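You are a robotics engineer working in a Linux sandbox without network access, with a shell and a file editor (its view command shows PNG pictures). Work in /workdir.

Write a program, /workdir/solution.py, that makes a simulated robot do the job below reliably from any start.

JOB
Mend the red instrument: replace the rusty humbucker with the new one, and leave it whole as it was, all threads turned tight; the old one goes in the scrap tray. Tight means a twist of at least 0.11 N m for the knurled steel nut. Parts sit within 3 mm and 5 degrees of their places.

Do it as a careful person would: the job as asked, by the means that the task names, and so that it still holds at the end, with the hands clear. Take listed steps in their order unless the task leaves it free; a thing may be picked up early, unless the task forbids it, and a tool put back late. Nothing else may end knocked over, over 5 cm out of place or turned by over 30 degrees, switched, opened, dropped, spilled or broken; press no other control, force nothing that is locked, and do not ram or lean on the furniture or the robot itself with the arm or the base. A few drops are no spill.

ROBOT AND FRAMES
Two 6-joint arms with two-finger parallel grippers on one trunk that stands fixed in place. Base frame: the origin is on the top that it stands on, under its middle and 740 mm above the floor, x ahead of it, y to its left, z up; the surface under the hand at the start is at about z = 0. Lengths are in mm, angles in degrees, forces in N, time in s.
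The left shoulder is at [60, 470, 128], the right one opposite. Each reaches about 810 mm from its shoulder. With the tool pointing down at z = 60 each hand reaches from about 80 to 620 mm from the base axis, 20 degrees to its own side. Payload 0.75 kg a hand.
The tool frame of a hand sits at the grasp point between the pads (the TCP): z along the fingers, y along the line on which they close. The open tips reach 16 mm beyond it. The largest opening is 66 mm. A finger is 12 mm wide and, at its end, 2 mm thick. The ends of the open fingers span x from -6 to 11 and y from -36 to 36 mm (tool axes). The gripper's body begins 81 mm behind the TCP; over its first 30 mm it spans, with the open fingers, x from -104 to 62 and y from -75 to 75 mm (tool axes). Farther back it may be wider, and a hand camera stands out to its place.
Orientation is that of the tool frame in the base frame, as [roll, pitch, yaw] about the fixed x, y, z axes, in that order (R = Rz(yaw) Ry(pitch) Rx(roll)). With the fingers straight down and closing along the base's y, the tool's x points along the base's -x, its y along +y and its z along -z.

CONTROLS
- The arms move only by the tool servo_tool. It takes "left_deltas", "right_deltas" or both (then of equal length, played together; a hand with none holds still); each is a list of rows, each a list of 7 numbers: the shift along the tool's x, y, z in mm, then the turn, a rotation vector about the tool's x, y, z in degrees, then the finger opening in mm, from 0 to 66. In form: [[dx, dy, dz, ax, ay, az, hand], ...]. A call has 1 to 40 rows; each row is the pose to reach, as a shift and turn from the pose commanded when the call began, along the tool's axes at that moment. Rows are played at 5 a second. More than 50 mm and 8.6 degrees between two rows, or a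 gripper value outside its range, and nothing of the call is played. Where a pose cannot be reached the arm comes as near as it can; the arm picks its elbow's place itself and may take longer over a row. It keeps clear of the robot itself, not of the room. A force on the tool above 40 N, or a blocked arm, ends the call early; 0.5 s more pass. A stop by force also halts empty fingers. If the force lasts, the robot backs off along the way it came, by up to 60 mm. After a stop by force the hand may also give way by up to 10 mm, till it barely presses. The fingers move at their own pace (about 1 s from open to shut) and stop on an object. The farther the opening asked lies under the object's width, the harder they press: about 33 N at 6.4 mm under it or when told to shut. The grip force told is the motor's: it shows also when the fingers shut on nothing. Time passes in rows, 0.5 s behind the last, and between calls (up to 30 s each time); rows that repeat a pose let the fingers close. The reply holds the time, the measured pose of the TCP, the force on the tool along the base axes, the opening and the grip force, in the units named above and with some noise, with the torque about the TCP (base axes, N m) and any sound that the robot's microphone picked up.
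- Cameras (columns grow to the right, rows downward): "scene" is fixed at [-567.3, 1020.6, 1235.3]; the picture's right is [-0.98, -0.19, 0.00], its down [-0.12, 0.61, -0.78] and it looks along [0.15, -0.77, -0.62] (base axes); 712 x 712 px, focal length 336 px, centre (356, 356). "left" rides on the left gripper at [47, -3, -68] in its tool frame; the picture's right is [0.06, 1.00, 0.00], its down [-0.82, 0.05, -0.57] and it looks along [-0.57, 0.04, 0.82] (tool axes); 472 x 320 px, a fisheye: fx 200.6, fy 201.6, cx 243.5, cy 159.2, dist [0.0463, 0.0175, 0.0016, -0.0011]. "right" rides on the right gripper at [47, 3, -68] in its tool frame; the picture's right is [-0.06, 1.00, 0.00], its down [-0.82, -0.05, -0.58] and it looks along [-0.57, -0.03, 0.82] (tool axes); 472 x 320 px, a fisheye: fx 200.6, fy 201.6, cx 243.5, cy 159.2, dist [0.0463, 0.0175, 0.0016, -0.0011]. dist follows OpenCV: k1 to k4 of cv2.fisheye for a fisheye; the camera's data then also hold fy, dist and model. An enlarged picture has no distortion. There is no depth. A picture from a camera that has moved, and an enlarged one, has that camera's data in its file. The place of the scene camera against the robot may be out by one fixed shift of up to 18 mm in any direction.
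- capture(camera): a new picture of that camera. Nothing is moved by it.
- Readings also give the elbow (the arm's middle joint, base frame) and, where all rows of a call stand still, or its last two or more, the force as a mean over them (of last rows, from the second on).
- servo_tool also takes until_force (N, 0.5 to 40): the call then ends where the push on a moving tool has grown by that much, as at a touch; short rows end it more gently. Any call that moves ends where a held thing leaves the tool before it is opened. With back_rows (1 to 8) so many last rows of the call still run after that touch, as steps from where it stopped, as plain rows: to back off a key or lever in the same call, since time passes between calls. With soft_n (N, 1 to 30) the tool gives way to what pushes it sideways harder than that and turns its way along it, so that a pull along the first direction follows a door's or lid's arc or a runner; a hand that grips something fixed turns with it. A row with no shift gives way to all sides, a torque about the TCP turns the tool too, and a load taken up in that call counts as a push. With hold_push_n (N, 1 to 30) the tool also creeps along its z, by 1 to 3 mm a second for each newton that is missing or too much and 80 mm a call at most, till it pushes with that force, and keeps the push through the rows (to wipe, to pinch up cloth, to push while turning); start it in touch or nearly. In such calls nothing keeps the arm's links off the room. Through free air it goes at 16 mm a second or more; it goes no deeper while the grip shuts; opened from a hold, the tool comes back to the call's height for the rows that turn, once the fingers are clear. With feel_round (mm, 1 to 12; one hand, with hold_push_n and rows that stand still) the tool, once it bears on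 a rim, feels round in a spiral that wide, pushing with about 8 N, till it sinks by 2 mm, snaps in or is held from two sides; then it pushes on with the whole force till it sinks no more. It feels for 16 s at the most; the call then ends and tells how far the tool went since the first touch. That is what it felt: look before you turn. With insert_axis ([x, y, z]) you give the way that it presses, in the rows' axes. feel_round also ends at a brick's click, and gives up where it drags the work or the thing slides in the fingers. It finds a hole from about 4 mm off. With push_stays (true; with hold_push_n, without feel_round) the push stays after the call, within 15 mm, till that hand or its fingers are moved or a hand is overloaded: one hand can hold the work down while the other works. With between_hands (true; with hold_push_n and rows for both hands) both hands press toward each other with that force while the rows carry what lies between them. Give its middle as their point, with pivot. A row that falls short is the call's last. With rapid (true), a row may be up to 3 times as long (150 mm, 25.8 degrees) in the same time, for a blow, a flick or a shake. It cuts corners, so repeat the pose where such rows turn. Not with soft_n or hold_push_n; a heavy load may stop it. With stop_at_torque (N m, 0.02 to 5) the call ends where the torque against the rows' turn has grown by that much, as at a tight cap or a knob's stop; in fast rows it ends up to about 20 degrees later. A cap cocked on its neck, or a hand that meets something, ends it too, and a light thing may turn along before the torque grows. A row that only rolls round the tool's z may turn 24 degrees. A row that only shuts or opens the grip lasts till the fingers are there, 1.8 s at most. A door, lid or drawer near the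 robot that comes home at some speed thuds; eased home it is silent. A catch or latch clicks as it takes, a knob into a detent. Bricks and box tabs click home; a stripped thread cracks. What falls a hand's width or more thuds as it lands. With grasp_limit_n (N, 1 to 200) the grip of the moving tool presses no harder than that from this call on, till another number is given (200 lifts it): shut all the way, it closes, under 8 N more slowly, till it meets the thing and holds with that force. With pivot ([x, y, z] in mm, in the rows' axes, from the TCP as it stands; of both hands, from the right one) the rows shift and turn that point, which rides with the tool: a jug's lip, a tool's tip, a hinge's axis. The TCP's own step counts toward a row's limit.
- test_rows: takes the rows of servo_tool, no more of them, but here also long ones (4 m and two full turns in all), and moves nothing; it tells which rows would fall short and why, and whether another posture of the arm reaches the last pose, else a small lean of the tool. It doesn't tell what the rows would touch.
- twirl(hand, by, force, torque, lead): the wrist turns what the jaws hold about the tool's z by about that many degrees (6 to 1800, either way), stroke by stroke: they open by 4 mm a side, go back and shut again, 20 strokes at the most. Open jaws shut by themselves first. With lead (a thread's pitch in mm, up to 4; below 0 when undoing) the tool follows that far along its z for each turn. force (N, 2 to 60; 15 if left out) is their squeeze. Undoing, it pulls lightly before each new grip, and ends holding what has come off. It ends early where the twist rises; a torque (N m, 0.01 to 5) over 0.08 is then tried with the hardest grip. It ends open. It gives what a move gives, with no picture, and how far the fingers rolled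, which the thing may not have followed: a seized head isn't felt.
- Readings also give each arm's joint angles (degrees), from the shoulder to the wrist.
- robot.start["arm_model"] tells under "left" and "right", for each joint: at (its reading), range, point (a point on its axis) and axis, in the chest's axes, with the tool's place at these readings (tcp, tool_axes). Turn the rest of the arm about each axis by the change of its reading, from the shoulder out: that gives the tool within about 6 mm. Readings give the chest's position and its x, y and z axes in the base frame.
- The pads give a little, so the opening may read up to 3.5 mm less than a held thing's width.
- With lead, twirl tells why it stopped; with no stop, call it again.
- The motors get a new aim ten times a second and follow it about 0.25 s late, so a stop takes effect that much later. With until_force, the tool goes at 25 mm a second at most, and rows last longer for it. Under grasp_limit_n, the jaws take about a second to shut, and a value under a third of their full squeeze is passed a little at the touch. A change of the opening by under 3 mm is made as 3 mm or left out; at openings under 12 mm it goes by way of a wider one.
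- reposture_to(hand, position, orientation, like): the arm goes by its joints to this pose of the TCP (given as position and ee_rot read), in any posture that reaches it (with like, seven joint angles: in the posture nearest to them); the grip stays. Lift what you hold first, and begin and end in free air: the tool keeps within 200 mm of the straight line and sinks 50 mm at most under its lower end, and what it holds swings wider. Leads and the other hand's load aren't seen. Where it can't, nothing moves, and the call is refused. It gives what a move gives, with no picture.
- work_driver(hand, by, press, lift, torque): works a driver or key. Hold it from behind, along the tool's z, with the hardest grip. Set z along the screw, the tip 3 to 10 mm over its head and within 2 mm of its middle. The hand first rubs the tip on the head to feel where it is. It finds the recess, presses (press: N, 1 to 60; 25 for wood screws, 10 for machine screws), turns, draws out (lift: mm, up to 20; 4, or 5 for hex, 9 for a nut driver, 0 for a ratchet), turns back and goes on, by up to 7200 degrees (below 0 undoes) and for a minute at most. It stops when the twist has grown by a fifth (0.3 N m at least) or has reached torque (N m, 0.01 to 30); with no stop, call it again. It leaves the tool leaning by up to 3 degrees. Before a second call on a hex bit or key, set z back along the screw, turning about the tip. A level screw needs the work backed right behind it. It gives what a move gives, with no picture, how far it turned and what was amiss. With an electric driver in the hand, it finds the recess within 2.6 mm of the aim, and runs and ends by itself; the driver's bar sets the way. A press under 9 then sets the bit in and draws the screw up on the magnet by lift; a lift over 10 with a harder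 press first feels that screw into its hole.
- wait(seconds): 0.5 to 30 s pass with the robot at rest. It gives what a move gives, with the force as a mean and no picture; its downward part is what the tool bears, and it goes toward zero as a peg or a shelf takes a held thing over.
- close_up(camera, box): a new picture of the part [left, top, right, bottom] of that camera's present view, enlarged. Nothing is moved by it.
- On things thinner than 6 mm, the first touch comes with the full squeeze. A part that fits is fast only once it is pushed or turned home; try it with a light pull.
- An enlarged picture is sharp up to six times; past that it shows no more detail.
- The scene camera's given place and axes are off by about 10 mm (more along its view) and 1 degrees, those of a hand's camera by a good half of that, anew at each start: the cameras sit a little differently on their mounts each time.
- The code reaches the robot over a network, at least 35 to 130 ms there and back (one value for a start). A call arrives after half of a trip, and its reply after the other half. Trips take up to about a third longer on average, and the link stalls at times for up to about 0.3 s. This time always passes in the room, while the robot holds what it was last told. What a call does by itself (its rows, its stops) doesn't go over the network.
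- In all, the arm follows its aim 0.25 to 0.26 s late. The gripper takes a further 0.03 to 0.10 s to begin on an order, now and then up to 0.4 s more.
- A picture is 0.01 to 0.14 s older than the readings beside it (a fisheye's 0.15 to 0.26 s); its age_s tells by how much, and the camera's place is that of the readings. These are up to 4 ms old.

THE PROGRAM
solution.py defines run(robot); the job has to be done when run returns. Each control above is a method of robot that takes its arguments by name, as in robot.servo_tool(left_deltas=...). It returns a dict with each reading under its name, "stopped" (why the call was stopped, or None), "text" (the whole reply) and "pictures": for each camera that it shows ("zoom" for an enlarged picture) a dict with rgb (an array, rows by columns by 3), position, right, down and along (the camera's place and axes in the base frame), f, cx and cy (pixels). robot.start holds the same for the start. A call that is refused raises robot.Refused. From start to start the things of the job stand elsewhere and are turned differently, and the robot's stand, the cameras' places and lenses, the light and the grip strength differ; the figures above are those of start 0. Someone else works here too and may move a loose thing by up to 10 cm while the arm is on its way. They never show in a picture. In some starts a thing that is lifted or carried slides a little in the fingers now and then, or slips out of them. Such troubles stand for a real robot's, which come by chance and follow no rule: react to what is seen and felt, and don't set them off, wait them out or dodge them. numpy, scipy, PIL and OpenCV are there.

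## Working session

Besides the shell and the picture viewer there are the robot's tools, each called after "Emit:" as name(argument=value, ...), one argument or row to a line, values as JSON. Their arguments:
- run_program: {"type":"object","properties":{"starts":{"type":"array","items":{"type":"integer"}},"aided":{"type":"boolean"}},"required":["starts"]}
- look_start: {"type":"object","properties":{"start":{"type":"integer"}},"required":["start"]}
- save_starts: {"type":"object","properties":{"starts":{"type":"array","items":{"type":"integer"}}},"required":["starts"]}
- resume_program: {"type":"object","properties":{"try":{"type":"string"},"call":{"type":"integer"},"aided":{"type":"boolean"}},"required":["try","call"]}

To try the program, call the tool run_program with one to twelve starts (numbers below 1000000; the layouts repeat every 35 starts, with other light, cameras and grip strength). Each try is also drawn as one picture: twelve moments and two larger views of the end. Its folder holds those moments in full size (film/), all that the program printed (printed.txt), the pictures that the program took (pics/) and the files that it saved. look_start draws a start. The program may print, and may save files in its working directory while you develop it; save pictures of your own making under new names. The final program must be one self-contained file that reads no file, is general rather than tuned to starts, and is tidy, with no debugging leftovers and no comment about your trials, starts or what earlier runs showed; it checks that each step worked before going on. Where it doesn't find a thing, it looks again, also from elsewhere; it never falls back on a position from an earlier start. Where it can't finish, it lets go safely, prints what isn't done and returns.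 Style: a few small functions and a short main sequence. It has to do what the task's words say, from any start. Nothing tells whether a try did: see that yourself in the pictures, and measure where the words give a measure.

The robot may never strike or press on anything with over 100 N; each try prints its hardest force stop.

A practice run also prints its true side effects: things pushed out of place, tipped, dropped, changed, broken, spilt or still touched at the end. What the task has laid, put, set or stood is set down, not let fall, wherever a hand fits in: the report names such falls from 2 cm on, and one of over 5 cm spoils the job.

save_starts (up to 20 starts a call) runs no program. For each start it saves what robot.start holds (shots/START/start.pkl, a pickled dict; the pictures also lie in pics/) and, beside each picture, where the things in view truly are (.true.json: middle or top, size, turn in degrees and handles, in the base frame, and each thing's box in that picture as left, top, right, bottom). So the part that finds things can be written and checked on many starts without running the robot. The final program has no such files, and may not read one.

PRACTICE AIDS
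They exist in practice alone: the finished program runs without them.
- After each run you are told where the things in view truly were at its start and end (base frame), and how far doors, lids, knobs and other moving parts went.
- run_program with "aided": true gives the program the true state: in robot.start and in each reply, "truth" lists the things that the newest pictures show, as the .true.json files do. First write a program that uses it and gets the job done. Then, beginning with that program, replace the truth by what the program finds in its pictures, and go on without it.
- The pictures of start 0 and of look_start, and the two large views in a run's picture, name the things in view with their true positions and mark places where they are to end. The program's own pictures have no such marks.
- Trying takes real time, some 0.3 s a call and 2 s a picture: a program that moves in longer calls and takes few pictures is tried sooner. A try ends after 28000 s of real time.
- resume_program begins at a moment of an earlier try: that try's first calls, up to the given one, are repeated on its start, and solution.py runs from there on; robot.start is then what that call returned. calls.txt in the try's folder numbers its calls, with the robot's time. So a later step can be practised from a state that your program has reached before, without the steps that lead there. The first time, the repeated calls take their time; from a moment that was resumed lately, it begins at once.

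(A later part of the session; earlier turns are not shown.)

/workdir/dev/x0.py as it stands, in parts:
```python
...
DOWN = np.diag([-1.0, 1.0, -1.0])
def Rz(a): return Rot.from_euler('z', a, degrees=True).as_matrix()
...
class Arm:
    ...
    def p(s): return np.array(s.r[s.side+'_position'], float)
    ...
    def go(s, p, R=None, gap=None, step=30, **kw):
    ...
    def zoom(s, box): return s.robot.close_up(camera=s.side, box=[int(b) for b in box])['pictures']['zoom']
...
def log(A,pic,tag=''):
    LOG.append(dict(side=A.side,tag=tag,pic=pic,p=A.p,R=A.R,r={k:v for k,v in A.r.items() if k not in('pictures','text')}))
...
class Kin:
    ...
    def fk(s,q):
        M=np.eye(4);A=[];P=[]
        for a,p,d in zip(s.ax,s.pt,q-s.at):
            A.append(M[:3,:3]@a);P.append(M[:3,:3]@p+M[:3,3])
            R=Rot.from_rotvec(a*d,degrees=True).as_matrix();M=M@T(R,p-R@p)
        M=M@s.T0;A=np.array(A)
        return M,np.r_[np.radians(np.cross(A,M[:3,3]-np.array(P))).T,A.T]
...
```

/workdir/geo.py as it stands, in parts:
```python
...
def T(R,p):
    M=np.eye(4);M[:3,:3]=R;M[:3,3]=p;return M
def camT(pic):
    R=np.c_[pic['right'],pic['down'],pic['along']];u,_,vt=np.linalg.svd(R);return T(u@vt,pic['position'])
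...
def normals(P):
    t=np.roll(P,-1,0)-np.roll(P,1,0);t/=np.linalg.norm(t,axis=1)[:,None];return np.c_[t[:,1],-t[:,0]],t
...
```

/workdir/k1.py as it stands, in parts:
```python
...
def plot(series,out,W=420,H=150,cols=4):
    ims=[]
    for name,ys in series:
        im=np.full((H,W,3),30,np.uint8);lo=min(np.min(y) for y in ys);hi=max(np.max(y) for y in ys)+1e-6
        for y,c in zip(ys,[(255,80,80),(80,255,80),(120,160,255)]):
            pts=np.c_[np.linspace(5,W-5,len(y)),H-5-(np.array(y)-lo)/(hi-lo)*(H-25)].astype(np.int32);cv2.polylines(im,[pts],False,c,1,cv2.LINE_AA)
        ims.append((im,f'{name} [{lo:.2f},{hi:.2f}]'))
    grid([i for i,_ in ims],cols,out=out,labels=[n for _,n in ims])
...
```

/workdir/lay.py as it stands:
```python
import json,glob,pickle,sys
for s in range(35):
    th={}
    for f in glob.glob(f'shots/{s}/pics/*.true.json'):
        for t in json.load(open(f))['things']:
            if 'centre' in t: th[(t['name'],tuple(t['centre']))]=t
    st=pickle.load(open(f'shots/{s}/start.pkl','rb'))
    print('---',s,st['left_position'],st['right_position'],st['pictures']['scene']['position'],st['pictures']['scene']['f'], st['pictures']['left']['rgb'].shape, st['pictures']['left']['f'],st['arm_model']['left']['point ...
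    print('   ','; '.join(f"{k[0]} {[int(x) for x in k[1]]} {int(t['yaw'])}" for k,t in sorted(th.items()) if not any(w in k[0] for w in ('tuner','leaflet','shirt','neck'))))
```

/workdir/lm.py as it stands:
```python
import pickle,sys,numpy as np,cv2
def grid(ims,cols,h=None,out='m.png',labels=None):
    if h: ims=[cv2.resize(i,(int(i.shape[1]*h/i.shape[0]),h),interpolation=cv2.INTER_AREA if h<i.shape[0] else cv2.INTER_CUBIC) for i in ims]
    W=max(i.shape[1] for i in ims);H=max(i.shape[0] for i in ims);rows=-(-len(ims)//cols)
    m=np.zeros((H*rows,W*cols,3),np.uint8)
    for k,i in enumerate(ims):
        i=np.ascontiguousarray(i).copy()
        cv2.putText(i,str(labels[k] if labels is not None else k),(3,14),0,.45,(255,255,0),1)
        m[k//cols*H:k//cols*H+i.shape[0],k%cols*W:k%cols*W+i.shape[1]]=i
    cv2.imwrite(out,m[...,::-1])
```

Emit:
run_program(
  starts=[0,2,5,8,9,11],
)

```text
start 0: the program ran to its end; ended at 76 s after 66 calls; force stops 0; side effects: none; picture: runs/010_start0/film.png
truly, at the start (base frame, mm): new humbucker middle [169.0, -265.0, 14.0], turned 145.0 degrees; scratch plate middle [349.0, 17.0, 58.0], turned -90.0 degrees; knurled steel nut middle [277.0, 65.0, 56.0], turned -90.0 degrees; dome knob middle [277.0, 65.0, 71.0], turned -90.0 degrees; rusty humbucker middle [366.0, -13.0, 50.0], turned -90.0 degrees; scrap tray top [319.0, -349.0, 4.0], turned -81.0 degrees; bass neck middle [415.0, 566.0, 13.0], turned -90.0 degrees; scrap tray middle [319.0, -349.0, 15.0], turned -81.0 degrees; bass tuner middle [204.0, 440.0, 28.0], turned -88.0 degrees; bass tuner middle [201.0, 555.0, 28.0], turned -94.0 degrees; bass tuner middle [202.0, 325.0, 28.0], turned -92.0 degrees; folded teal t-shirt middle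 [324.0, -648.0, 31.0], turned -89.0 degrees; folded teal t-shirt middle [327.0, -644.0, 10.0], turned -91.0 degrees; bass tuner middle [204.0, 670.0, 28.0], turned -87.0 degrees; leaflet middle [606.0, 757.0, 133.0], turned -90.0 degrees; leaflet middle [616.0, -102.0, 133.0], turned -93.0 degrees
truly, at the end (base frame, mm): new humbucker middle [169.0, -265.0, 14.0], turned 145.0 degrees; scratch plate middle [349.0, 17.0, 58.0], turned -90.0 degrees; knurled steel nut middle [277.0, 65.0, 56.0], turned -90.0 degrees; knurled steel nut middle [270.0, 15.0, 56.0], turned -90.0 degrees; knurled steel nut middle [266.0, -33.0, 56.0], turned -90.0 degrees; dome knob middle [277.0, 65.0, 71.0], turned -90.0 degrees; dome knob middle [270.0, 15.0, 71.0], turned -90.0 degrees; rusty humbucker middle [366.0, -13.0, 50.0], turned -90.0 degrees; scrap tray top [319.0, -349.0, 4.0], turned -81.0 degrees; scrap tray middle [319.0, -349.0, 15.0], turned -81.0 degrees; bass tuner middle [204.0, 440.0, 28.0], turned -88.0 degrees; bass neck middle [415.0, 566.0, 13.0], turned -90.0 degrees; bass tuner middle [201.0, 555.0, 28.0], turned -94.0 degrees; folded teal t-shirt middle [324.0, -648.0, 31.0], turned -89.0 degrees; folded teal t-shirt middle [327.0, -644.0, 10.0], turned -91.0 degrees; leaflet middle [616.0, -102.0, 133.0], turned -93.0 degrees

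start 2: the program ran to its end; ended at 70 s after 66 calls; force stops 0; side effects: none; picture: runs/010_start2/film.png
truly, at the start (base frame, mm): new humbucker middle [267.0, -391.0, 14.0], turned -76.0 degrees; scratch plate middle [349.0, 17.0, 58.0], turned -90.0 degrees; knurled steel nut middle [277.0, 65.0, 56.0], turned -90.0 degrees; knurled steel nut middle [270.0, 15.0, 56.0], turned -90.0 degrees; knurled steel nut middle [266.0, -33.0, 56.0], turned -90.0 degrees; dome knob middle [277.0, 65.0, 71.0], turned -90.0 degrees; dome knob middle [270.0, 15.0, 71.0], turned -90.0 degrees; rusty humbucker middle [366.0, -13.0, 50.0], turned -90.0 degrees; scrap tray top [433.0, -359.0, 4.0], turned -101.0 degrees; bass neck middle [415.0, 566.0, 13.0], turned -90.0 degrees; scrap tray middle [433.0, -359.0, 15.0], turned -101.0 degrees; bass tuner middle [204.0, 440.0, 28.0], turned -88.0 degrees; bass tuner middle [201.0, 555.0, 28.0], turned -94.0 degrees; bass tuner middle [202.0, 325.0, 28.0], turned -92.0 degrees; leaflet middle [630.0, -209.0, 133.0], turned -90.0 degrees; folded teal t-shirt middle [324.0, -648.0, 31.0], turned -89.0 degrees
truly, at the end (base frame, mm): new humbucker middle [267.0, -391.0, 14.0], turned -76.0 degrees; scratch plate middle [349.0, 17.0, 58.0], turned -90.0 degrees; knurled steel nut middle [277.0, 65.0, 56.0], turned -90.0 degrees; knurled steel nut middle [270.0, 15.0, 56.0], turned -90.0 degrees; knurled steel nut middle [266.0, -33.0, 56.0], turned -90.0 degrees; dome knob middle [277.0, 65.0, 71.0], turned -90.0 degrees; dome knob middle [270.0, 15.0, 71.0], turned -90.0 degrees; rusty humbucker middle [366.0, -13.0, 50.0], turned -90.0 degrees; scrap tray top [433.0, -359.0, 4.0], turned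 -101.0 degrees; bass tuner middle [202.0, 325.0, 28.0], turned -92.0 degrees; scrap tray middle [433.0, -359.0, 15.0], turned -101.0 degrees; bass tuner middle [204.0, 440.0, 28.0], turned -88.0 degrees; bass neck middle [415.0, 566.0, 13.0], turned -90.0 degrees; leaflet middle [630.0, -209.0, 133.0], turned -90.0 degrees; folded teal t-shirt middle [324.0, -648.0, 31.0], turned -89.0 degrees; folded teal t-shirt middle [327.0, -644.0, 10.0], turned -91.0 degrees

start 5: the program ran to its end; ended at 71 s after 66 calls; force stops 0; side effects: none; picture: runs/010_start5/film.png
truly, at the start (base frame, mm): new humbucker middle [272.0, -349.0, 14.0], turned -124.0 degrees; scratch plate middle [349.0, 17.0, 58.0], turned -90.0 degrees; knurled steel nut middle [266.0, -33.0, 56.0], turned -90.0 degrees; dome knob middle [277.0, 65.0, 71.0], turned -90.0 degrees; dome knob middle [270.0, 15.0, 71.0], turned -90.0 degrees; rusty humbucker middle [366.0, -13.0, 50.0], turned -90.0 degrees; scrap tray top [410.0, -416.0, 4.0], turned -94.0 degrees; scrap tray middle [410.0, -416.0, 15.0], turned -94.0 degrees; leaflet middle [610.0, -142.0, 133.0], turned -93.0 degrees; folded teal t-shirt middle [324.0, -648.0, 31.0], turned -89.0 degrees; folded teal t-shirt middle [327.0, -644.0, 10.0], turned -91.0 degrees; bass tuner middle [202.0, 325.0, 28.0], turned -92.0 degrees
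truly, at the end (base frame, mm): new humbucker middle [272.0, -349.0, 14.0], turned -124.0 degrees; scratch plate middle [349.0, 17.0, 58.0], turned -90.0 degrees; knurled steel nut middle [277.0, 65.0, 56.0], turned -90.0 degrees; knurled steel nut middle [270.0, 15.0, 56.0], turned -90.0 degrees; knurled steel nut middle [266.0, -33.0, 56.0], turned -90.0 degrees; dome knob middle [277.0, 65.0, 71.0], turned -90.0 degrees; dome knob middle [270.0, 15.0, 71.0], turned -90.0 degrees; rusty humbucker middle [366.0, -13.0, 50.0], turned -90.0 degrees; scrap tray top [410.0, -416.0, 4.0], turned -94.0 degrees; bass tuner middle [202.0, 325.0, 28.0], turned -92.0 degrees; scrap tray middle [410.0, -416.0, 15.0], turned -94.0 degrees; bass tuner middle [204.0, 440.0, 28.0], turned -88.0 degrees; bass neck middle [415.0, 566.0, 13.0], turned -90.0 degrees; bass tuner middle [201.0, 555.0, 28.0], turned -94.0 degrees; folded teal t-shirt middle [324.0, -648.0, 31.0], turned -89.0 degrees; leaflet middle [610.0, -142.0, 133.0], turned -93.0 degrees

start 8: the program ran to its end; ended at 74 s after 66 calls; force stops 0; side effects: none; picture: runs/010_start8/film.png
truly, at the start (base frame, mm): new humbucker middle [78.0, -312.0, 14.0], turned -51.0 degrees; scratch plate middle [349.0, 17.0, 58.0], turned -90.0 degrees; knurled steel nut middle [277.0, 65.0, 56.0], turned -90.0 degrees; knurled steel nut middle [270.0, 15.0, 56.0], turned -90.0 degrees; knurled steel nut middle [266.0, -33.0, 56.0], turned -90.0 degrees; dome knob middle [277.0, 65.0, 71.0], turned -90.0 degrees; dome knob middle [270.0, 15.0, 71.0], turned -90.0 degrees; rusty humbucker middle [366.0, -13.0, 50.0], turned -90.0 degrees; scrap tray top [362.0, -381.0, 4.0], turned -111.0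 degrees; scrap tray middle [362.0, -381.0, 15.0], turned -111.0 degrees; folded teal t-shirt middle [324.0, -648.0, 31.0], turned -89.0 degrees; folded teal t-shirt middle [327.0, -644.0, 10.0], turned -91.0 degrees; bass tuner middle [202.0, 325.0, 28.0], turned -92.0 degrees; leaflet middle [622.0, -113.0, 133.0], turned -89.0 degrees
truly, at the end (base frame, mm): new humbucker middle [78.0, -312.0, 14.0], turned -51.0 degrees; scratch plate middle [349.0, 17.0, 58.0], turned -90.0 degrees; knurled steel nut middle [277.0, 65.0, 56.0], turned -90.0 degrees; knurled steel nut middle [270.0, 15.0, 56.0], turned -90.0 degrees; knurled steel nut middle [266.0, -33.0, 56.0], turned -90.0 degrees; dome knob middle [277.0, 65.0, 71.0], turned -90.0 degrees; dome knob middle [270.0, 15.0, 71.0], turned -90.0 degrees; rusty humbucker middle [366.0, -13.0, 50.0], turned -90.0 degrees; scrap tray top [362.0, -381.0, 4.0], turned -111.0 degrees; bass tuner middle [202.0, 325.0, 28.0], turned -92.0 degrees; scrap tray middle [362.0, -381.0, 15.0], turned -111.0 degrees; bass neck middle [415.0, 566.0, 13.0], turned -90.0 degrees; bass tuner middle [201.0, 555.0, 28.0], turned -94.0 degrees; folded teal t-shirt middle [324.0, -648.0, 31.0], turned -89.0 degrees; folded teal t-shirt middle [327.0, -644.0, 10.0], turned -91.0 degrees; leaflet middle [622.0, -113.0, 133.0], turned -89.0 degrees

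start 9: the program ran to its end; ended at 71 s after 66 calls; force stops 0; side effects: none; picture: runs/010_start9/film.png
truly, at the start (base frame, mm): new humbucker middle [193.0, -332.0, 14.0], turned -2.0 degrees; scratch plate middle [349.0, 17.0, 58.0], turned -90.0 degrees; knurled steel nut middle [277.0, 65.0, 56.0], turned -90.0 degrees; knurled steel nut middle [270.0, 15.0, 56.0], turned -90.0 degrees; knurled steel nut middle [266.0, -33.0, 56.0], turned -90.0 degrees; dome knob middle [277.0, 65.0, 71.0], turned -90.0 degrees; dome knob middle [270.0, 15.0, 71.0], turned -90.0 degrees; rusty humbucker middle [366.0, -13.0, 50.0], turned -90.0 degrees; scrap tray top [357.0, -387.0, 4.0], turned -83.0 degrees; bass neck middle [415.0, 566.0, 13.0], turned -90.0 degrees; scrap tray middle [357.0, -387.0, 15.0], turned -83.0 degrees; bass tuner middle [204.0, 440.0, 28.0], turned -88.0 degrees; bass tuner middle [201.0, 555.0, 28.0], turned -94.0 degrees; bass tuner middle [202.0, 325.0, 28.0], turned -92.0 degrees; folded teal t-shirt middle [324.0, -648.0, 31.0], turned -89.0 degrees; folded teal t-shirt middle [327.0, -644.0, 10.0], turned -91.0 degrees
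truly, at the end (base frame, mm): new humbucker middle [193.0, -332.0, 14.0], turned -2.0 degrees; scratch plate middle [349.0, 17.0, 58.0], turned -90.0 degrees; knurled steel nut middle [277.0, 65.0, 56.0], turned -90.0 degrees; knurled steel nut middle [270.0, 15.0, 56.0], turned -90.0 degrees; knurled steel nut middle [266.0, -33.0, 56.0], turned -90.0 degrees; dome knob middle [277.0, 65.0, 71.0], turned -90.0 degrees; dome knob middle [270.0, 15.0, 71.0], turned -90.0 degrees; rusty humbucker middle [366.0, -13.0, 50.0], turned -90.0 degrees; scrap tray top [357.0, -387.0, 4.0], turned -83.0 degrees; bass tuner middle [202.0, 325.0, 28.0], turned -92.0 degrees; scrap tray middle [357.0, -387.0, 15.0], turned -83.0 degrees; bass tuner middle [204.0, 440.0, 28.0], turned -88.0 degrees; bass neck middle [415.0, 566.0, 13.0], turned -90.0 degrees; bass tuner middle [201.0, 555.0, 28.0], turned -94.0 degrees; leaflet middle [610.0, -165.0, 133.0], turned -95.0 degrees; folded teal t-shirt middle [324.0, -648.0, 31.0], turned -89.0 degrees

start 11: the program ran to its end; ended at 74 s after 66 calls; force stops 0; side effects: none; picture: runs/010_start11/film.png
truly, at the start (base frame, mm): new humbucker middle [215.0, -429.0, 14.0], turned 29.0 degrees; scratch plate middle [349.0, 17.0, 58.0], turned -90.0 degrees; knurled steel nut middle [270.0, 15.0, 56.0], turned -90.0 degrees; knurled steel nut middle [266.0, -33.0, 56.0], turned -90.0 degrees; dome knob middle [270.0, 15.0, 71.0], turned -90.0 degrees; rusty humbucker middle [366.0, -13.0, 50.0], turned -90.0 degrees; scrap tray top [500.0, -393.0, 4.0], turned -92.0 degrees; bass neck middle [415.0, 566.0, 13.0], turned -90.0 degrees; bass tuner middle [204.0, 440.0, 28.0], turned -88.0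 degrees; scrap tray middle [500.0, -393.0, 15.0], turned -92.0 degrees; bass tuner middle [201.0, 555.0, 28.0], turned -94.0 degrees; bass tuner middle [202.0, 325.0, 28.0], turned -92.0 degrees; folded teal t-shirt middle [324.0, -648.0, 31.0], turned -89.0 degrees; bass tuner middle [204.0, 670.0, 28.0], turned -87.0 degrees; folded teal t-shirt middle [327.0, -644.0, 10.0], turned -91.0 degrees; leaflet middle [605.0, 757.0, 133.0], turned -90.0 degrees
truly, at the end (base frame, mm): new humbucker middle [215.0, -429.0, 14.0], turned 29.0 degrees; scratch plate middle [349.0, 17.0, 58.0], turned -90.0 degrees; knurled steel nut middle [277.0, 65.0, 56.0], turned -90.0 degrees; knurled steel nut middle [270.0, 15.0, 56.0], turned -90.0 degrees; knurled steel nut middle [266.0, -33.0, 56.0], turned -90.0 degrees; dome knob middle [277.0, 65.0, 71.0], turned -90.0 degrees; dome knob middle [270.0, 15.0, 71.0], turned -90.0 degrees; rusty humbucker middle [366.0, -13.0, 50.0], turned -90.0 degrees; scrap tray top [500.0, -393.0, 4.0], turned -92.0 degrees; bass tuner middle [202.0, 325.0, 28.0], turned -92.0 degrees; bass tuner middle [204.0, 440.0, 28.0], turned -88.0 degrees; scrap tray middle [500.0, -393.0, 15.0], turned -92.0 degrees; bass neck middle [415.0, 566.0, 13.0], turned -90.0 degrees; bass tuner middle [201.0, 555.0, 28.0], turned -94.0 degrees; folded teal t-shirt middle [324.0, -648.0, 31.0], turned -89.0 degrees; folded teal t-shirt middle [327.0, -644.0, 10.0], turned -91.0 degrees
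```

```bash
cd /workdir; python3 -c "
from lm import *
import glob
ims=[]
for f in sorted(glob.glob('runs/010_*/log.pkl')):
    L,_=pickle.load(open(f,'rb')); ims+=[l['pic']['rgb'] for l in L if l['tag']=='gapz']
grid(ims[:24],6,220)
"
```

```text
(no output)
```

View /workdir/m.png

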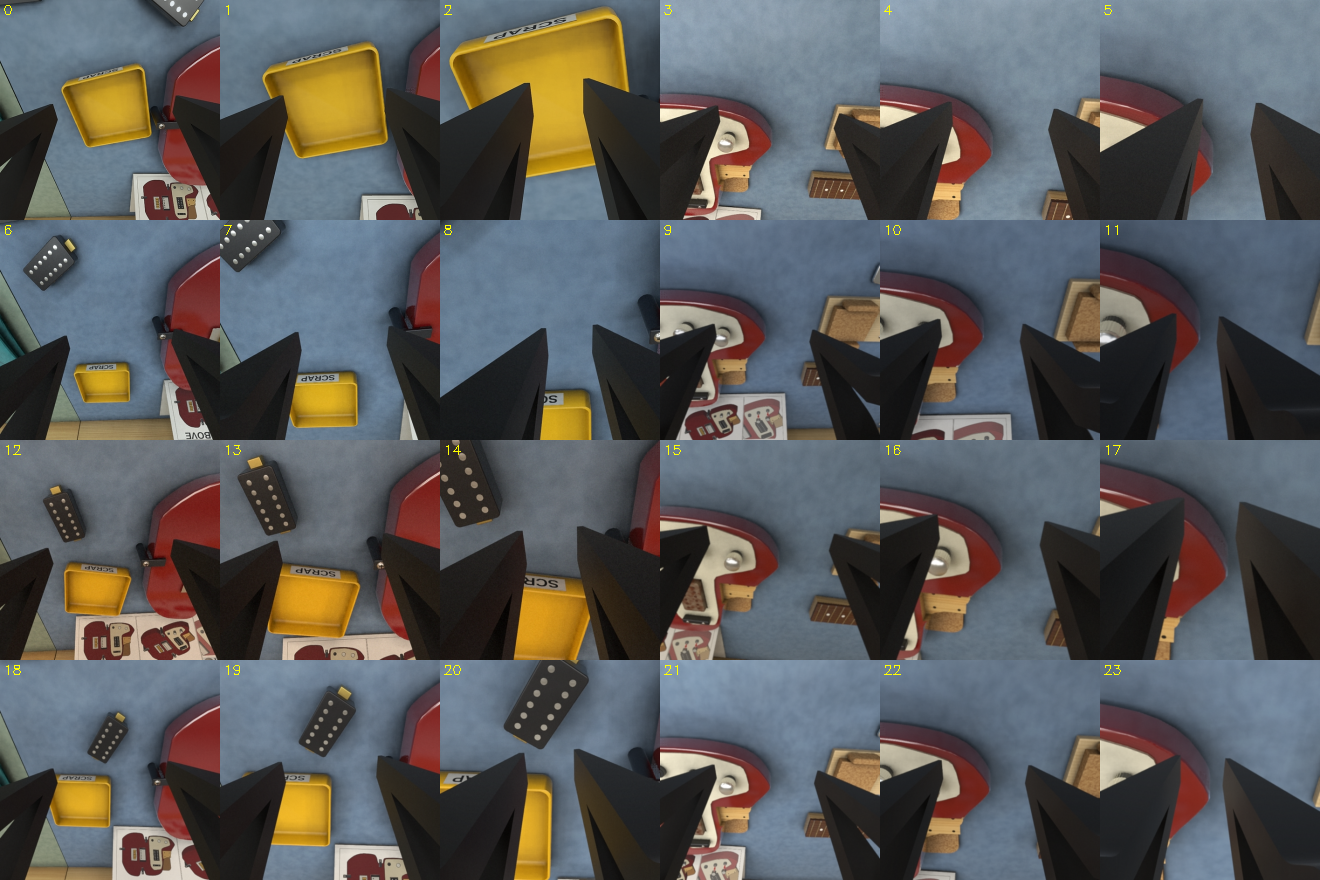

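```bash
cd /workdir
cat > fitlib.py <<'E'
import numpy as np, cv2
from scipy.spatial.transform import Rotation as Rot
from scipy.ndimage import gaussian_filter1d
def pose(R=np.eye(3),p=(0,0,0)):
    M=np.eye(4);M[:3,:3]=R;M[:3,3]=p;return M
inv=np.linalg.inv
def apply(M,X): return np.asarray(X,float)@M[:3,:3].T+M[:3,3]
def unit(v): return v/(np.linalg.norm(v,axis=-1,keepdims=True)+1e-12)
def nudge(x,pivot):
    R=Rot.from_rotvec(x[3:],degrees=True).as_matrix();return pose(R,pivot-R@pivot+x[:3])
def pixels(pic,v):
    return v[...,:2]/np.maximum(v[...,2:],1)*pic['f']+(pic['cx']-OFF,pic['cy']-OFF)
OFF=0.0
def candidates(rgb,uv,nv,reach,tone,keep=4):
    """colour steps along the normals: offsets and weights"""
    step=0.5 if reach<10 else 1.0
    s=np.arange(-reach-4,reach+4.01,step)
    q=(uv[:,None]+nv[:,None]*s[:,None]).astype(np.float32);tv=(nv[:,::-1]*(1,-1))[:,None].astype(np.float32)
    prof=sum(cv2.remap(rgb,q+t*tv,None,cv2.INTER_LINEAR,borderMode=cv2.BORDER_REPLICATE) for t in(-1,0,1))/3
    g=np.linalg.norm(gaussian_filter1d(prof,0.8/step,axis=1,order=1),axis=2)/step
    m=int(3/step);a,b,c=g[:,m-1:-m-1],g[:,m:-m],g[:,m+1:len(s)-m+1]
    w=((b>a)&(b>=c))*np.clip((b-2)/6,0,1)*tone(prof[:,:-2*m],prof[:,2*m:])
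    w*=((q[:,m:-m]>2)&(q[:,m:-m]<rgb.shape[0]-3)).all(2)
    o=s[m:-m]+step*np.clip(0.5*(a-c)/np.minimum(a-2*b+c,-1e-6),-.5,.5)
    k=np.argsort(-w*(1+b/200),1)[:,:keep]
    return np.take_along_axis(o,k,1),np.take_along_axis(w,k,1)
def step01(v,lo,hi): return np.clip((v-lo)/(hi-lo),0,1)
def dark_tone(a,b): return step01(a.max(-1),95,65)*step01(b.max(-1)-a.max(-1),8,30)
def cream_tone(a,b):
    return step01(a[...,1]/(a[...,0]+1),.8,.88)*step01(a[...,1],60,90)*step01(a[...,1]/(a[...,2]+1),.9,.96)*(0.3+0.7*step01(a[...,1]-b[...,1],10,40))
def polyline(P,d,closed=False,trim=0.0):
    P=np.array(P,float);X=[];Tn=[]
    for a,b in zip(P,np.roll(P,-1,0) if closed else P[1:]):
        n=max(int(round((np.linalg.norm(b-a)-2*trim)/d)),1);t=unit(b-a)
        X+=list(a+t*trim+(b-a-2*t*trim)*((np.arange(n)+.5)/n)[:,None]);Tn+=[t]*n
    return np.array(X),np.array(Tn)
E
cat > f1.py <<'E'
from geo import *
from fitlib import *
import glob
D=[]
for f in sorted(glob.glob('runs/010_*/log.pkl')):
    L,st=pickle.load(open(f,'rb'))
    for side in('right','left'):
        ls=[l for l in L if l['tag']=='gapz' and l['side']==side]
        C0=inv(T(ls[0]['R'],ls[0]['p']))@camT(ls[0]['pic'])
        D.append(dict(name=f[9:-8]+side[0],C0=C0,C=C0.copy(),v=[(l['pic'],l['pic']['rgb'].astype(np.float32),l['r'][side+'_finger_gap']) for l in ls]))
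print(D[0]['C0'],D[1]['C0'])
# O,B,A,C,I  for +y finger
V=np.array([[14,9,-4],[6,2,16],[6,0,16],[-4,0,16],[-10,1,-4]],float)
def model(V,gap):
    Xs=[];Ts=[]
    for sg in(1,-1):
        W=(V+[0,gap/2,0])*[1,sg,1]
        for k,n in enumerate((16,2,8,16)):
            t=np.linspace(.12,.88,n)[:,None] if n>2 else np.array([[.4],[.6]])
            Xs.append(W[k]+(W[k+1]-W[k])*t);Ts.append(np.tile(unit(W[k+1]-W[k])*sg,(n,1)))
    return np.concatenate(Xs),np.concatenate(Ts)
def uvn(pic,C,V,gap):
    X,Tn=model(V,gap);Ci=inv(C);uv=pixels(pic,apply(Ci,X));tv=unit(pixels(pic,apply(Ci,X+.1*Tn))-uv)
    return uv,tv[:,::-1]*(-1,1)
def pc(C,x): return T(Rot.from_rotvec(x[3:],degrees=True).as_matrix()@C[:3,:3],C[:3,3]+x[:3])
# init by tip search: lowest cost shift
from scipy.ndimage import gaussian_filter
for d in D:
    best=[]
    for pic,rgb,gap in d['v']: pic['dk']=gaussian_filter(step01(rgb.max(-1),85,55),3)
    for dx in range(-12,13,2):
      for dy in range(-14,15,1):
        for dz in range(-12,13,2):
            C=pc(d['C0'],np.array([dx,dy,dz,0,0,0.]));sc=0
            for pic,rgb,gap in d['v'][::2]:
                uv,nv=uvn(pic,C,V,gap);a=np.clip(uv-5*nv,0,471).astype(int);b=np.clip(uv+5*nv,0,471).astype(int)
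                sc+=(pic['dk'][a[:,1],a[:,0]]-pic['dk'][b[:,1],b[:,0]]).sum()
            best.append((sc,dx,dy,dz))
    d['x']=np.r_[max(best)[1:],0,0,0.]
pickle.dump([d['x'] for d in D],open('f1init.pkl','wb'))
free=[(0,0),(0,1),(1,0),(1,1),(2,0),(2,1),(3,0),(3,1),(4,0),(4,1),(3,2),(1,2)]
v=np.array([V[i] for i in free])
def getV(v):
    W=V.copy()
    for i,a in zip(free,v):W[i]=a
    return W
for reach in(30,20,12,8,5,3,2,2):
    M=[]
    for k,d in enumerate(D):
        for pic,rgb,gap in d['v']:
            uv,nv=uvn(pic,pc(d['C0'],d['x']),getV(v),gap);o,w=candidates(rgb,uv,nv,reach,dark_tone,1);M.append((k,pic,gap,uv+nv*o,nv,w[:,0]))
    def f(x):
        W=getV(x[:len(v)]);xs=x[len(v):].reshape(-1,6)
        return np.concatenate([((uvn(pic,pc(D[k]['C0'],xs[k]),W,gap)[0]-q)*nv).sum(1)*w for k,pic,gap,q,nv,w in M]+[(xs/[4,4,4,.6,.6,.6]).ravel()*reach/10,(x[:len(v)]-[V[i] for i in free])*.02])
    r=least_squares(f,np.r_[v,np.concatenate([d['x'] for d in D])],loss='cauchy',f_scale=reach/5,max_nfev=6)
    v=r.x[:len(v)]
    for d,x in zip(D,r.x[len(v):].reshape(-1,6)):d['x']=x
    print(reach,np.median(abs(r.fun)),getV(v).ravel())
for d in D:print(d['name'],d['x'])
pickle.dump((getV(v),{d['name']:(d['C0'],d['x']) for d in D}),open('f1.pkl','wb'))
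ims=[]
for k,pic,gap,q,nv,w in M[:6]:
    im=pic['rgb'].copy();uv,_=uvn(pic,pc(D[k]['C0'],D[k]['x']),getV(v),gap)
    for a,b,ww in zip(uv,q,w): cv2.line(im,tuple(a.round().astype(int)),tuple((a+(b-a)*10*(ww>0)).round().astype(int)),(0,255,0),1)
    ims.append(im)
grid(ims[:3],3)
E
time python3 f1.py
```

```text
[[ -0.06  -0.82  -0.57  46.38]
 [  1.    -0.05  -0.04   2.69]
 [  0.    -0.57   0.82 -67.72]
 [  0.     0.     0.     1.  ]] [[  0.06  -0.82  -0.57  46.76]
 [  1.     0.05   0.03  -2.24]
 [  0.    -0.57   0.82 -67.73]
 [  0.     0.     0.     1.  ]]
30 0.39319831629562574 [ 11.41  10.81  -4.     6.74   1.95  16.56   7.13  -0.27  16.    -3.29  -0.03  16.94 -10.93   2.18  -4.  ]
20 0.20434914365261078 [11.89 10.22 -4.    7.94  1.36 16.16  7.93 -0.03 16.   -1.86 -0.16 15.62 -9.43  2.04 -4.  ]
12 0.1658245160961913 [11.92 10.37 -4.    7.99  1.41 16.21  7.95 -0.05 16.   -1.81 -0.15 15.72 -9.22  1.95 -4.  ]
8 0.16712434514146612 [11.91 10.47 -4.    7.98  1.41 16.31  8.   -0.06 16.   -1.8  -0.14 15.84 -9.12  1.91 -4.  ]
5 0.15795061671050725 [11.88 10.53 -4.    7.94  1.42 16.39  8.   -0.06 16.   -1.82 -0.13 15.87 -9.12  1.9  -4.  ]
3 0.1485576961587851 [11.83 10.52 -4.    7.84  1.44 16.5   7.94 -0.06 16.   -1.88 -0.13 15.89 -9.18  1.9  -4.  ]
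2 0.13785381090133358 [11.76 10.53 -4.    7.72  1.47 16.61  7.86 -0.06 16.   -1.95 -0.12 15.89 -9.24  1.9  -4.  ]
2 0.13721534146467879 [11.74 10.53 -4.    7.7   1.47 16.6   7.84 -0.06 16.   -1.97 -0.12 15.88 -9.25  1.9  -4.  ]
start0r [-4.41 -1.95  6.28 -0.26 -0.08  0.55]
start0l [-0.52 -5.98  8.81 -0.41 -0.14 -0.89]
start11r [ 6.32 -5.26 -0.59 -0.15 -0.16  0.44]
start11l [  8.91   3.36 -10.14  -0.71  -0.57  -0.64]
start2r [-4.63 -0.41  8.79 -0.77  0.14  0.49]
start2l [-10.34   1.49   5.87   0.24   0.5   -0.02]
start5r [-1.36 -0.65  1.96 -0.37  0.56  0.3 ]
start5l [ 5.49  0.88 -5.26 -0.83 -0.2  -0.62]
start8r [ 4.1   2.51 -4.91  0.44 -0.53  0.01]
start8l [-3.64  5.74 -6.23  0.28 -0.17 -0.32]
start9r [12.16  2.52 -9.93 -0.09  0.27  0.  ]
start9l [-4.98 -4.24  0.51 -0.17  0.34 -0.53]
real	0m34.518s
user	0m38.115s
sys	0m0.148s
```

View /workdir/m.png

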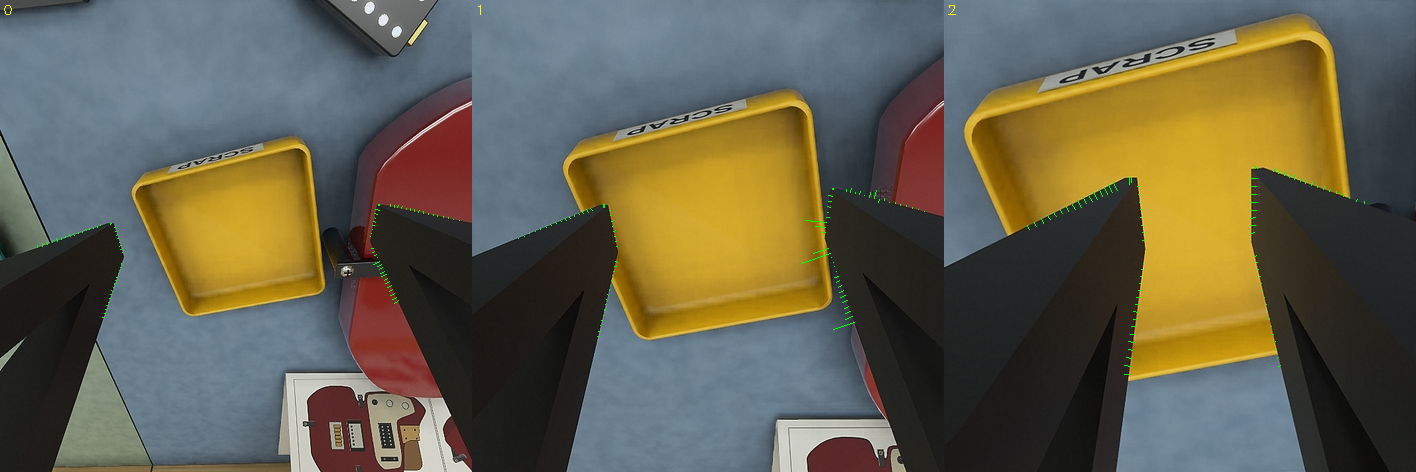

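```bash
cd /workdir; cat >> fitlib.py <<'E'
def measure(views,model,M,pivot,reach):
    """edge candidates near the model's outline; Jacobian of their offsets"""
    Js,os,ws,dbg=[],[],[],[]
    for pic,C in views:
        if 'float' not in pic: pic['float']=pic['rgb'].astype(np.float32)
        Ci=inv(C)
        for X,t,tone in model(apply(inv(M),C[:3,3]),pic):
            X=apply(M,X);v=apply(Ci,X);uv=pixels(pic,v)
            nv=unit(pixels(pic,v+0.05*t@(Ci@M)[:3,:3].T)-uv)[:,::-1]*(-1,1)
            ok=(v[:,2]>20)&(uv>3).all(1)&(uv<pic['rgb'].shape[0]-4).all(1)
            if 'hidden' in pic and ok.any(): ok[ok]&=~pic['hidden'][uv[ok,1].astype(int),uv[ok,0].astype(int)]
            if not ok.any(): continue
            X,v,uv,nv=X[ok],v[ok],uv[ok],nv[ok]
            g=np.c_[nv,-(nv*v[:,:2]).sum(1)/v[:,2]]*(pic['f']/v[:,2:])@C[:3,:3].T
            o,w=candidates(pic['float'],uv,nv,reach,tone)
            Js.append(np.c_[g,np.radians(np.cross(X-pivot,g))]);os.append(o);ws.append(w);dbg.append((pic,uv,nv,o,w))
    measure.dbg=dbg
    if not Js: return np.zeros((0,6)),np.zeros((0,4)),np.zeros((0,4))
    return np.concatenate(Js),np.concatenate(os),np.concatenate(ws)
def fit(views,model,M,pivot,sigma,reaches=(12,4,2)):
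    pivot=np.asarray(pivot,float);P=np.diag(1/np.square(sigma));total=np.zeros(6);rng=np.random.default_rng(0)
    for reach in reaches:
        J,o,w=measure(views,model,nudge(total,pivot)@M,pivot+total[:3],reach)
        fine=max(reach/10,0.4)
        x=np.zeros((1,6))
        if reach>3:
            x=rng.multivariate_normal(np.zeros(6),inv(P+J.T@J/max(len(J),1)/(reach/4)**2),40);x[0]=0
        for s in np.geomspace(max(reach/4,fine),fine,10):
            r=o-(x@J.T)[...,None];p=w*np.exp(-0.5*(r/s)**2);like=p.sum(2)+0.05
            p/=like[...,None]*(3*s)**2
            H=(J.T*p.sum(2)[:,None])@J+P
            x+=np.linalg.solve(H,((p*r).sum(2)@J-(total+x)@P)[...,None])[...,0]
        k=np.argmax(np.log(like).sum(1)/9-0.5*(((total+x)@P)*(total+x)).sum(1));total+=x[k]
    hit=((abs(r[k])<1)*w).max(1,initial=0)>0.2
    fit.res=np.median(np.where(w>0.2,abs(r[k]),9).min(1)[hit]) if hit.any() else 9
    return nudge(total,pivot)@M,hit.sum(),hit.sum()/max(len(hit),1),inv(H[k])
def draw(scale=1):
    ims={}
    for pic,uv,nv,o,w in measure.dbg:
        im=ims.setdefault(id(pic),pic['rgb'].copy())
        for a,oo,ww in zip(uv,o,w):
            good=((abs(oo)<1)&(ww>0.2)).any()
            cv2.circle(im,tuple((a*16).round().astype(int)),16,(0,255,0) if good else (255,0,255),-1,cv2.LINE_AA,4)
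    return list(ims.values())
E
cat > r1.py <<'E'
from geo import *
from fitlib import *
import glob,time
P,_=pickle.load(open('ba3.pkl','rb'));V,cams=pickle.load(open('f1.pkl','rb'))
PX=np.c_[P,np.full(len(P),52.)];PT=np.c_[normals(P)[1],np.zeros(len(P))]
plate=lambda eye,pic:[(PX,PT,cream_tone)]
def pc(C,x): return T(Rot.from_rotvec(x[3:],degrees=True).as_matrix()@C[:3,:3],C[:3,3]+x[:3])
ims=[];ALL=[]
for f in sorted(glob.glob('runs/010_*/log.pkl')):
    L,st=pickle.load(open(f,'rb'))
    for side in('right','left'):
        he=pc(*cams[f[9:-8]+side[0]]);ls=[l for l in L if l['tag']=='roll' and l['side']==side];out=[]
        for l in ls:
            Tl=T(l['R'],l['p']);t0=time.time()
            M,n,fr,cov=fit([(l['pic'],Tl@he)],plate,np.eye(4),l['p'],[8,8,8,4,4,4],(50,25,10,4,2))
            out.append((inv(M)@Tl,Tl,n,fr,fit.res,l));ims+=draw()
        ALL.append((f[9:-8]+side[0],he,out))
        print(f[9:-8],side[0],' '.join(f'{o[3]:.2f}/{o[4]:.2f}' for o in out),round(time.time()-t0,2),end=' ')
        A=[];b=[];ax=[]
        for i in range(7):
            for j in range(i+2,7):
                Dm=inv(out[i][0])@out[j][0];A.append(np.eye(3)[:,:2]-Dm[:3,:2]);b.append(Dm[:3,3]-(np.eye(3)-Dm[:3,:3])@[0,0,16]);rv=Rot.from_matrix(Dm[:3,:3]).as_rotvec();ax.append(rv*np.sign(rv[2]))
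        c=np.linalg.lstsq(np.concatenate(A),np.concatenate(b),rcond=None)[0];ax=np.sum(ax,0)
        print('axis at tip',c,'dir',np.degrees(ax[:2]/ax[2]))
pickle.dump(ALL,open('r1.pkl','wb'))
grid(ims[:14:2],4,330)
for name,he,out in ALL[:3]:
    for Tt,Tl,*_ in out: print(name,Tt[:3,3]-Tl[:3,3],Rot.from_matrix(Tt[:3,:3]@Tl[:3,:3].T).as_rotvec(degrees=True),Tl[:3,3])
E
time python3 r1.py
```

```text
start0 r 0.88/0.09 0.83/0.09 0.90/0.05 1.00/0.03 0.99/0.04 0.89/0.04 0.88/0.08 0.05 axis at tip [-0.69 -0.1 ] dir [0.34 0.22]
start0 l 0.94/0.06 0.86/0.05 0.72/0.04 0.82/0.07 0.87/0.05 0.84/0.04 0.88/0.08 0.05 axis at tip [-0.26 -0.32] dir [0.09 0.1 ]
start11 r 0.94/0.08 0.89/0.06 0.92/0.06 0.95/0.06 0.98/0.03 0.90/0.07 0.88/0.08 0.05 axis at tip [ 0.02 -0.45] dir [-0.14  0.3 ]
start11 l 0.93/0.04 0.92/0.06 0.93/0.10 0.95/0.12 0.99/0.09 0.89/0.08 0.87/0.08 0.05 axis at tip [ 0.59 -0.07] dir [-0.28  0.1 ]
start2 r 0.92/0.08 0.90/0.06 0.91/0.05 0.93/0.06 0.98/0.06 0.87/0.05 0.84/0.09 0.05 axis at tip [-0.04 -0.18] dir [0.31 0.37]
start2 l 0.90/0.06 0.85/0.06 0.89/0.17 0.99/0.11 0.99/0.14 0.88/0.08 0.85/0.07 0.05 axis at tip [0.11 0.07] dir [-0.03  0.07]
start5 r 0.89/0.05 0.86/0.06 0.81/0.04 0.96/0.08 0.99/0.06 0.89/0.05 0.87/0.09 0.05 axis at tip [-0.03 -0.46] dir [-0.04  0.19]
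start5 l 0.92/0.04 0.83/0.04 0.90/0.07 0.95/0.10 1.00/0.08 0.91/0.12 0.87/0.07 0.05 axis at tip [ 0.03 -0.17] dir [-0.1   0.09]
start8 r 0.92/0.05 0.81/0.05 0.88/0.06 0.94/0.07 1.00/0.06 0.76/0.05 0.84/0.09 0.05 axis at tip [ 0.15 -0.06] dir [-0.14  0.42]
start8 l 0.92/0.06 0.88/0.05 0.89/0.06 0.90/0.06 0.95/0.09 0.85/0.05 0.81/0.07 0.05 axis at tip [-0.1  -0.14] dir [0.13 0.05]
start9 r 0.93/0.05 0.85/0.05 0.90/0.05 0.98/0.06 0.99/0.04 0.87/0.04 0.87/0.08 0.05 axis at tip [ 0.   -0.03] dir [0.02 0.23]
start9 l 0.91/0.07 0.86/0.06 0.89/0.06 0.95/0.07 0.97/0.06 0.83/0.06 0.85/0.05 0.05 axis at tip [-0.12  0.03] dir [0.08 0.18]
start0r [ 3.69 -6.81 -4.48] [-2.56 -0.36 -1.2 ] [336.7  11.7 160.1]
start0r [ 3.52 -6.39 -4.46] [-2.78 -0.35 -1.11] [337.   11.9 160.6]
start0r [ 3.62 -5.99 -4.51] [-2.98 -0.44 -1.14] [336.4  12.5 159.6]
start0r [ 3.32 -6.12 -4.13] [-3.07 -0.5  -1.23] [337.1  12.9 157.2]
start0r [ 3.52 -5.73 -4.54] [-3.09 -0.43 -1.2 ] [336.3  12.2 160.2]
start0r [ 4.11 -5.9  -3.96] [-2.88 -0.35 -1.17] [336.2  12.7 150. ]
start0r [ 4.45 -6.23 -4.5 ] [-3.06  0.04 -1.26] [336.2  12.9 158.1]
start0l [-0.31  5.89  1.09] [-1.63  4.16 -3.09] [335.4   9.7 161.6]
start0l [-0.17  6.09  1.44] [-1.8   4.21 -2.92] [335.5   9.5 158.4]
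start0l [-0.21  6.35  1.21] [-1.93  4.13 -2.98] [335.   10.2 159.3]
start0l [-0.42  6.47  1.3 ] [-1.98  4.07 -3.01] [335.4  10.2 159.5]
start0l [-0.45  6.07  1.31] [-1.84  4.08 -3.02] [335.5  10.1 159.7]
start0l [-0.21  5.86  1.33] [-1.84  4.21 -3.04] [335.5  10.1 159.7]
start0l [0.56 6.2  1.39] [-1.9   4.49 -3.14] [335.5  10.  159.7]
start11r [-1.28  6.04 -4.33] [-1.66 -5.05 -4.81] [335.5  11.7 157.3]
start11r [-1.22  5.99 -4.23] [-1.9  -5.19 -4.7 ] [335.9  12.4 150.4]
start11r [-1.43  6.6  -4.23] [-2.27 -5.26 -4.7 ] [335.4  11.4 150.5]
start11r [-1.44  6.45 -4.15] [-2.18 -5.14 -4.65] [335.4  11.6 149.7]
start11r [-1.19  6.19 -4.13] [-2.1  -4.97 -4.87] [334.9  11.1 156.3]
start11r [-0.83  6.08 -3.77] [-1.93 -4.8  -4.86] [335.4  11.2 156.4]
start11r [-0.35  6.05 -3.9 ] [-1.92 -4.31 -5.11] [335.6  11.6 164.6]
real	0m5.047s
user	0m4.515s
sys	0m0.695s
```

```bash
cd /workdir; cat dev/x0.py > solution.py; cat >> solution.py <<'E'
def run(robot):
    import io, contextlib
    L = Arm(robot,'left'); A = Arm(robot,'right');side='right'
    with contextlib.redirect_stdout(io.StringIO()):
        L.go([300,330,260], DOWN); A.go([290,0,200], Rz(30)@DOWN);A.go([290,0,120], Rz(30)@DOWN)
    K=Kin(robot.start,side);out={}
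    zs=[A.zoom(b) for b in([110,0,370,200],[200,30,280,110],[180,20,230,70],[150,10,330,140])]
    Q=lambda:np.array(A.r[side+'_joint angles'])[[0,1,3,4,5,6]]
    q0=Q()
    for j,st in((0,.05),(1,.2),(2,.12),(3,.1),(4,.1)):
        rec=[]
        for s in [1]*16+[-1]*16+[1]*12:
            q=Q();D=np.linalg.inv(K.fk(q)[0])@K.fk(q+np.eye(6)[j]*st*s)[0]
            row=[*map(float,D[:3,3]),*map(float,Rot.from_matrix(D[:3,:3]).as_rotvec(degrees=True)),66.]
            A.r=robot.servo_tool(right_deltas=[row])
            rec.append((s*st,T(A.R,A.p),Q(),K.fk(q)[1],A.r['right_ft_force'],A.r['right_wrist_torque']))
        out[j]=rec
    pickle.dump((out,zs),open('log.pkl','wb'))
E
```

```text
(no output)
```

Emit:
run_program(
  starts=[3],
)

```text
start 3: the program ran to its end; ended at 186 s after 227 calls; force stops 0; side effects: none; picture: runs/011_start3/film.png
truly, at the start (base frame, mm): new humbucker middle [237.0, -276.0, 14.0], turned 84.0 degrees; scratch plate middle [349.0, 17.0, 58.0], turned -90.0 degrees; knurled steel nut middle [277.0, 65.0, 56.0], turned -90.0 degrees; knurled steel nut middle [270.0, 15.0, 56.0], turned -90.0 degrees; knurled steel nut middle [266.0, -33.0, 56.0], turned -90.0 degrees; dome knob middle [277.0, 65.0, 71.0], turned -90.0 degrees; dome knob middle [270.0, 15.0, 71.0], turned -90.0 degrees; rusty humbucker middle [366.0, -13.0, 50.0], turned -90.0 degrees; scrap tray top [375.0, -360.0, 4.0], turned -89.0 degrees; scrap tray middle [375.0, -360.0, 15.0], turned -89.0 degrees; leaflet middle [620.0, -174.0, 133.0], turned -87.0 degrees; bass tuner middle [202.0, 325.0, 28.0], turned -92.0 degrees
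truly, at the end (base frame, mm): new humbucker middle [237.0, -276.0, 14.0], turned 84.0 degrees; scratch plate middle [349.0, 17.0, 58.0], turned -90.0 degrees; knurled steel nut middle [277.0, 65.0, 56.0], turned -90.0 degrees; knurled steel nut middle [270.0, 15.0, 56.0], turned -90.0 degrees; knurled steel nut middle [266.0, -33.0, 56.0], turned -90.0 degrees; dome knob middle [277.0, 65.0, 71.0], turned -90.0 degrees; dome knob middle [270.0, 15.0, 71.0], turned -90.0 degrees; rusty humbucker middle [366.0, -13.0, 50.0], turned -90.0 degrees; scrap tray top [375.0, -360.0, 4.0], turned -89.0 degrees; bass tuner middle [202.0, 325.0, 28.0], turned -92.0 degrees; bass tuner middle [204.0, 440.0, 28.0], turned -88.0 degrees; bass neck middle [415.0, 566.0, 13.0], turned -90.0 degrees; bass tuner middle [201.0, 555.0, 28.0], turned -94.0 degrees; leaflet middle [620.0, -174.0, 133.0], turned -87.0 degrees; scrap tray middle [375.0, -360.0, 15.0], turned -89.0 degrees
```

```bash
cd /workdir; cat > k4.py <<'E'
from k1 import *
out,zs=pickle.load(open('runs/011_start3/log.pkl','rb'));S=[]
for j,rec in out.items():
    c=np.cumsum([r[0] for r in rec]);J=rec[0][3];g=J[:3,j];p=np.array([r[1][:3,3] for r in rec]);p-=p[0];n=np.linalg.norm(g)
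    along=p@g/n;perp=np.linalg.norm(p-along[:,None]*g/n,axis=1)
    tq=np.array([r[3][:3,j]@r[4]/np.radians(1)/1000+r[3][3:,j]@r[5] for r in rec])
    S+=[(f'j{j} mm',[(c-c[0])*n,along,perp]),(f'j{j} Nm',[tq])]
plot(S,'m.png',W=330,H=170)
# pixel convention
a=zs[0]
for b in zs[1:]:
    k=b['f']/a['f'];Mx=np.array([[1/k,0,a['cx']-b['cx']/k],[0,1/k,a['cy']-b['cy']/k]],np.float32)
    A=cv2.warpAffine(a['rgb'][...,1],Mx,(472,472),flags=cv2.INTER_CUBIC|cv2.WARP_INVERSE_MAP).astype(np.float32);B=cv2.GaussianBlur(b['rgb'][...,1].astype(np.float32),(0,0),k*.6)
    _,W=cv2.findTransformECC(B,A,np.eye(2,3,dtype=np.float32),cv2.MOTION_TRANSLATION);print(k,W[:,2],W[:,2]/(k-1), b['position']-a['position'])
E
python3 k4.py
```

```text
3.748932867675592 [-0.54  0.56] [-0.2  0.2] [0. 0. 0.]
5.144741948001553 [-1.03  0.08] [-0.25  0.02] [0.  0.  0.1]
1.6103996895615056 [-0.23  0.12] [-0.37  0.19] [0.  0.  0.1]
```

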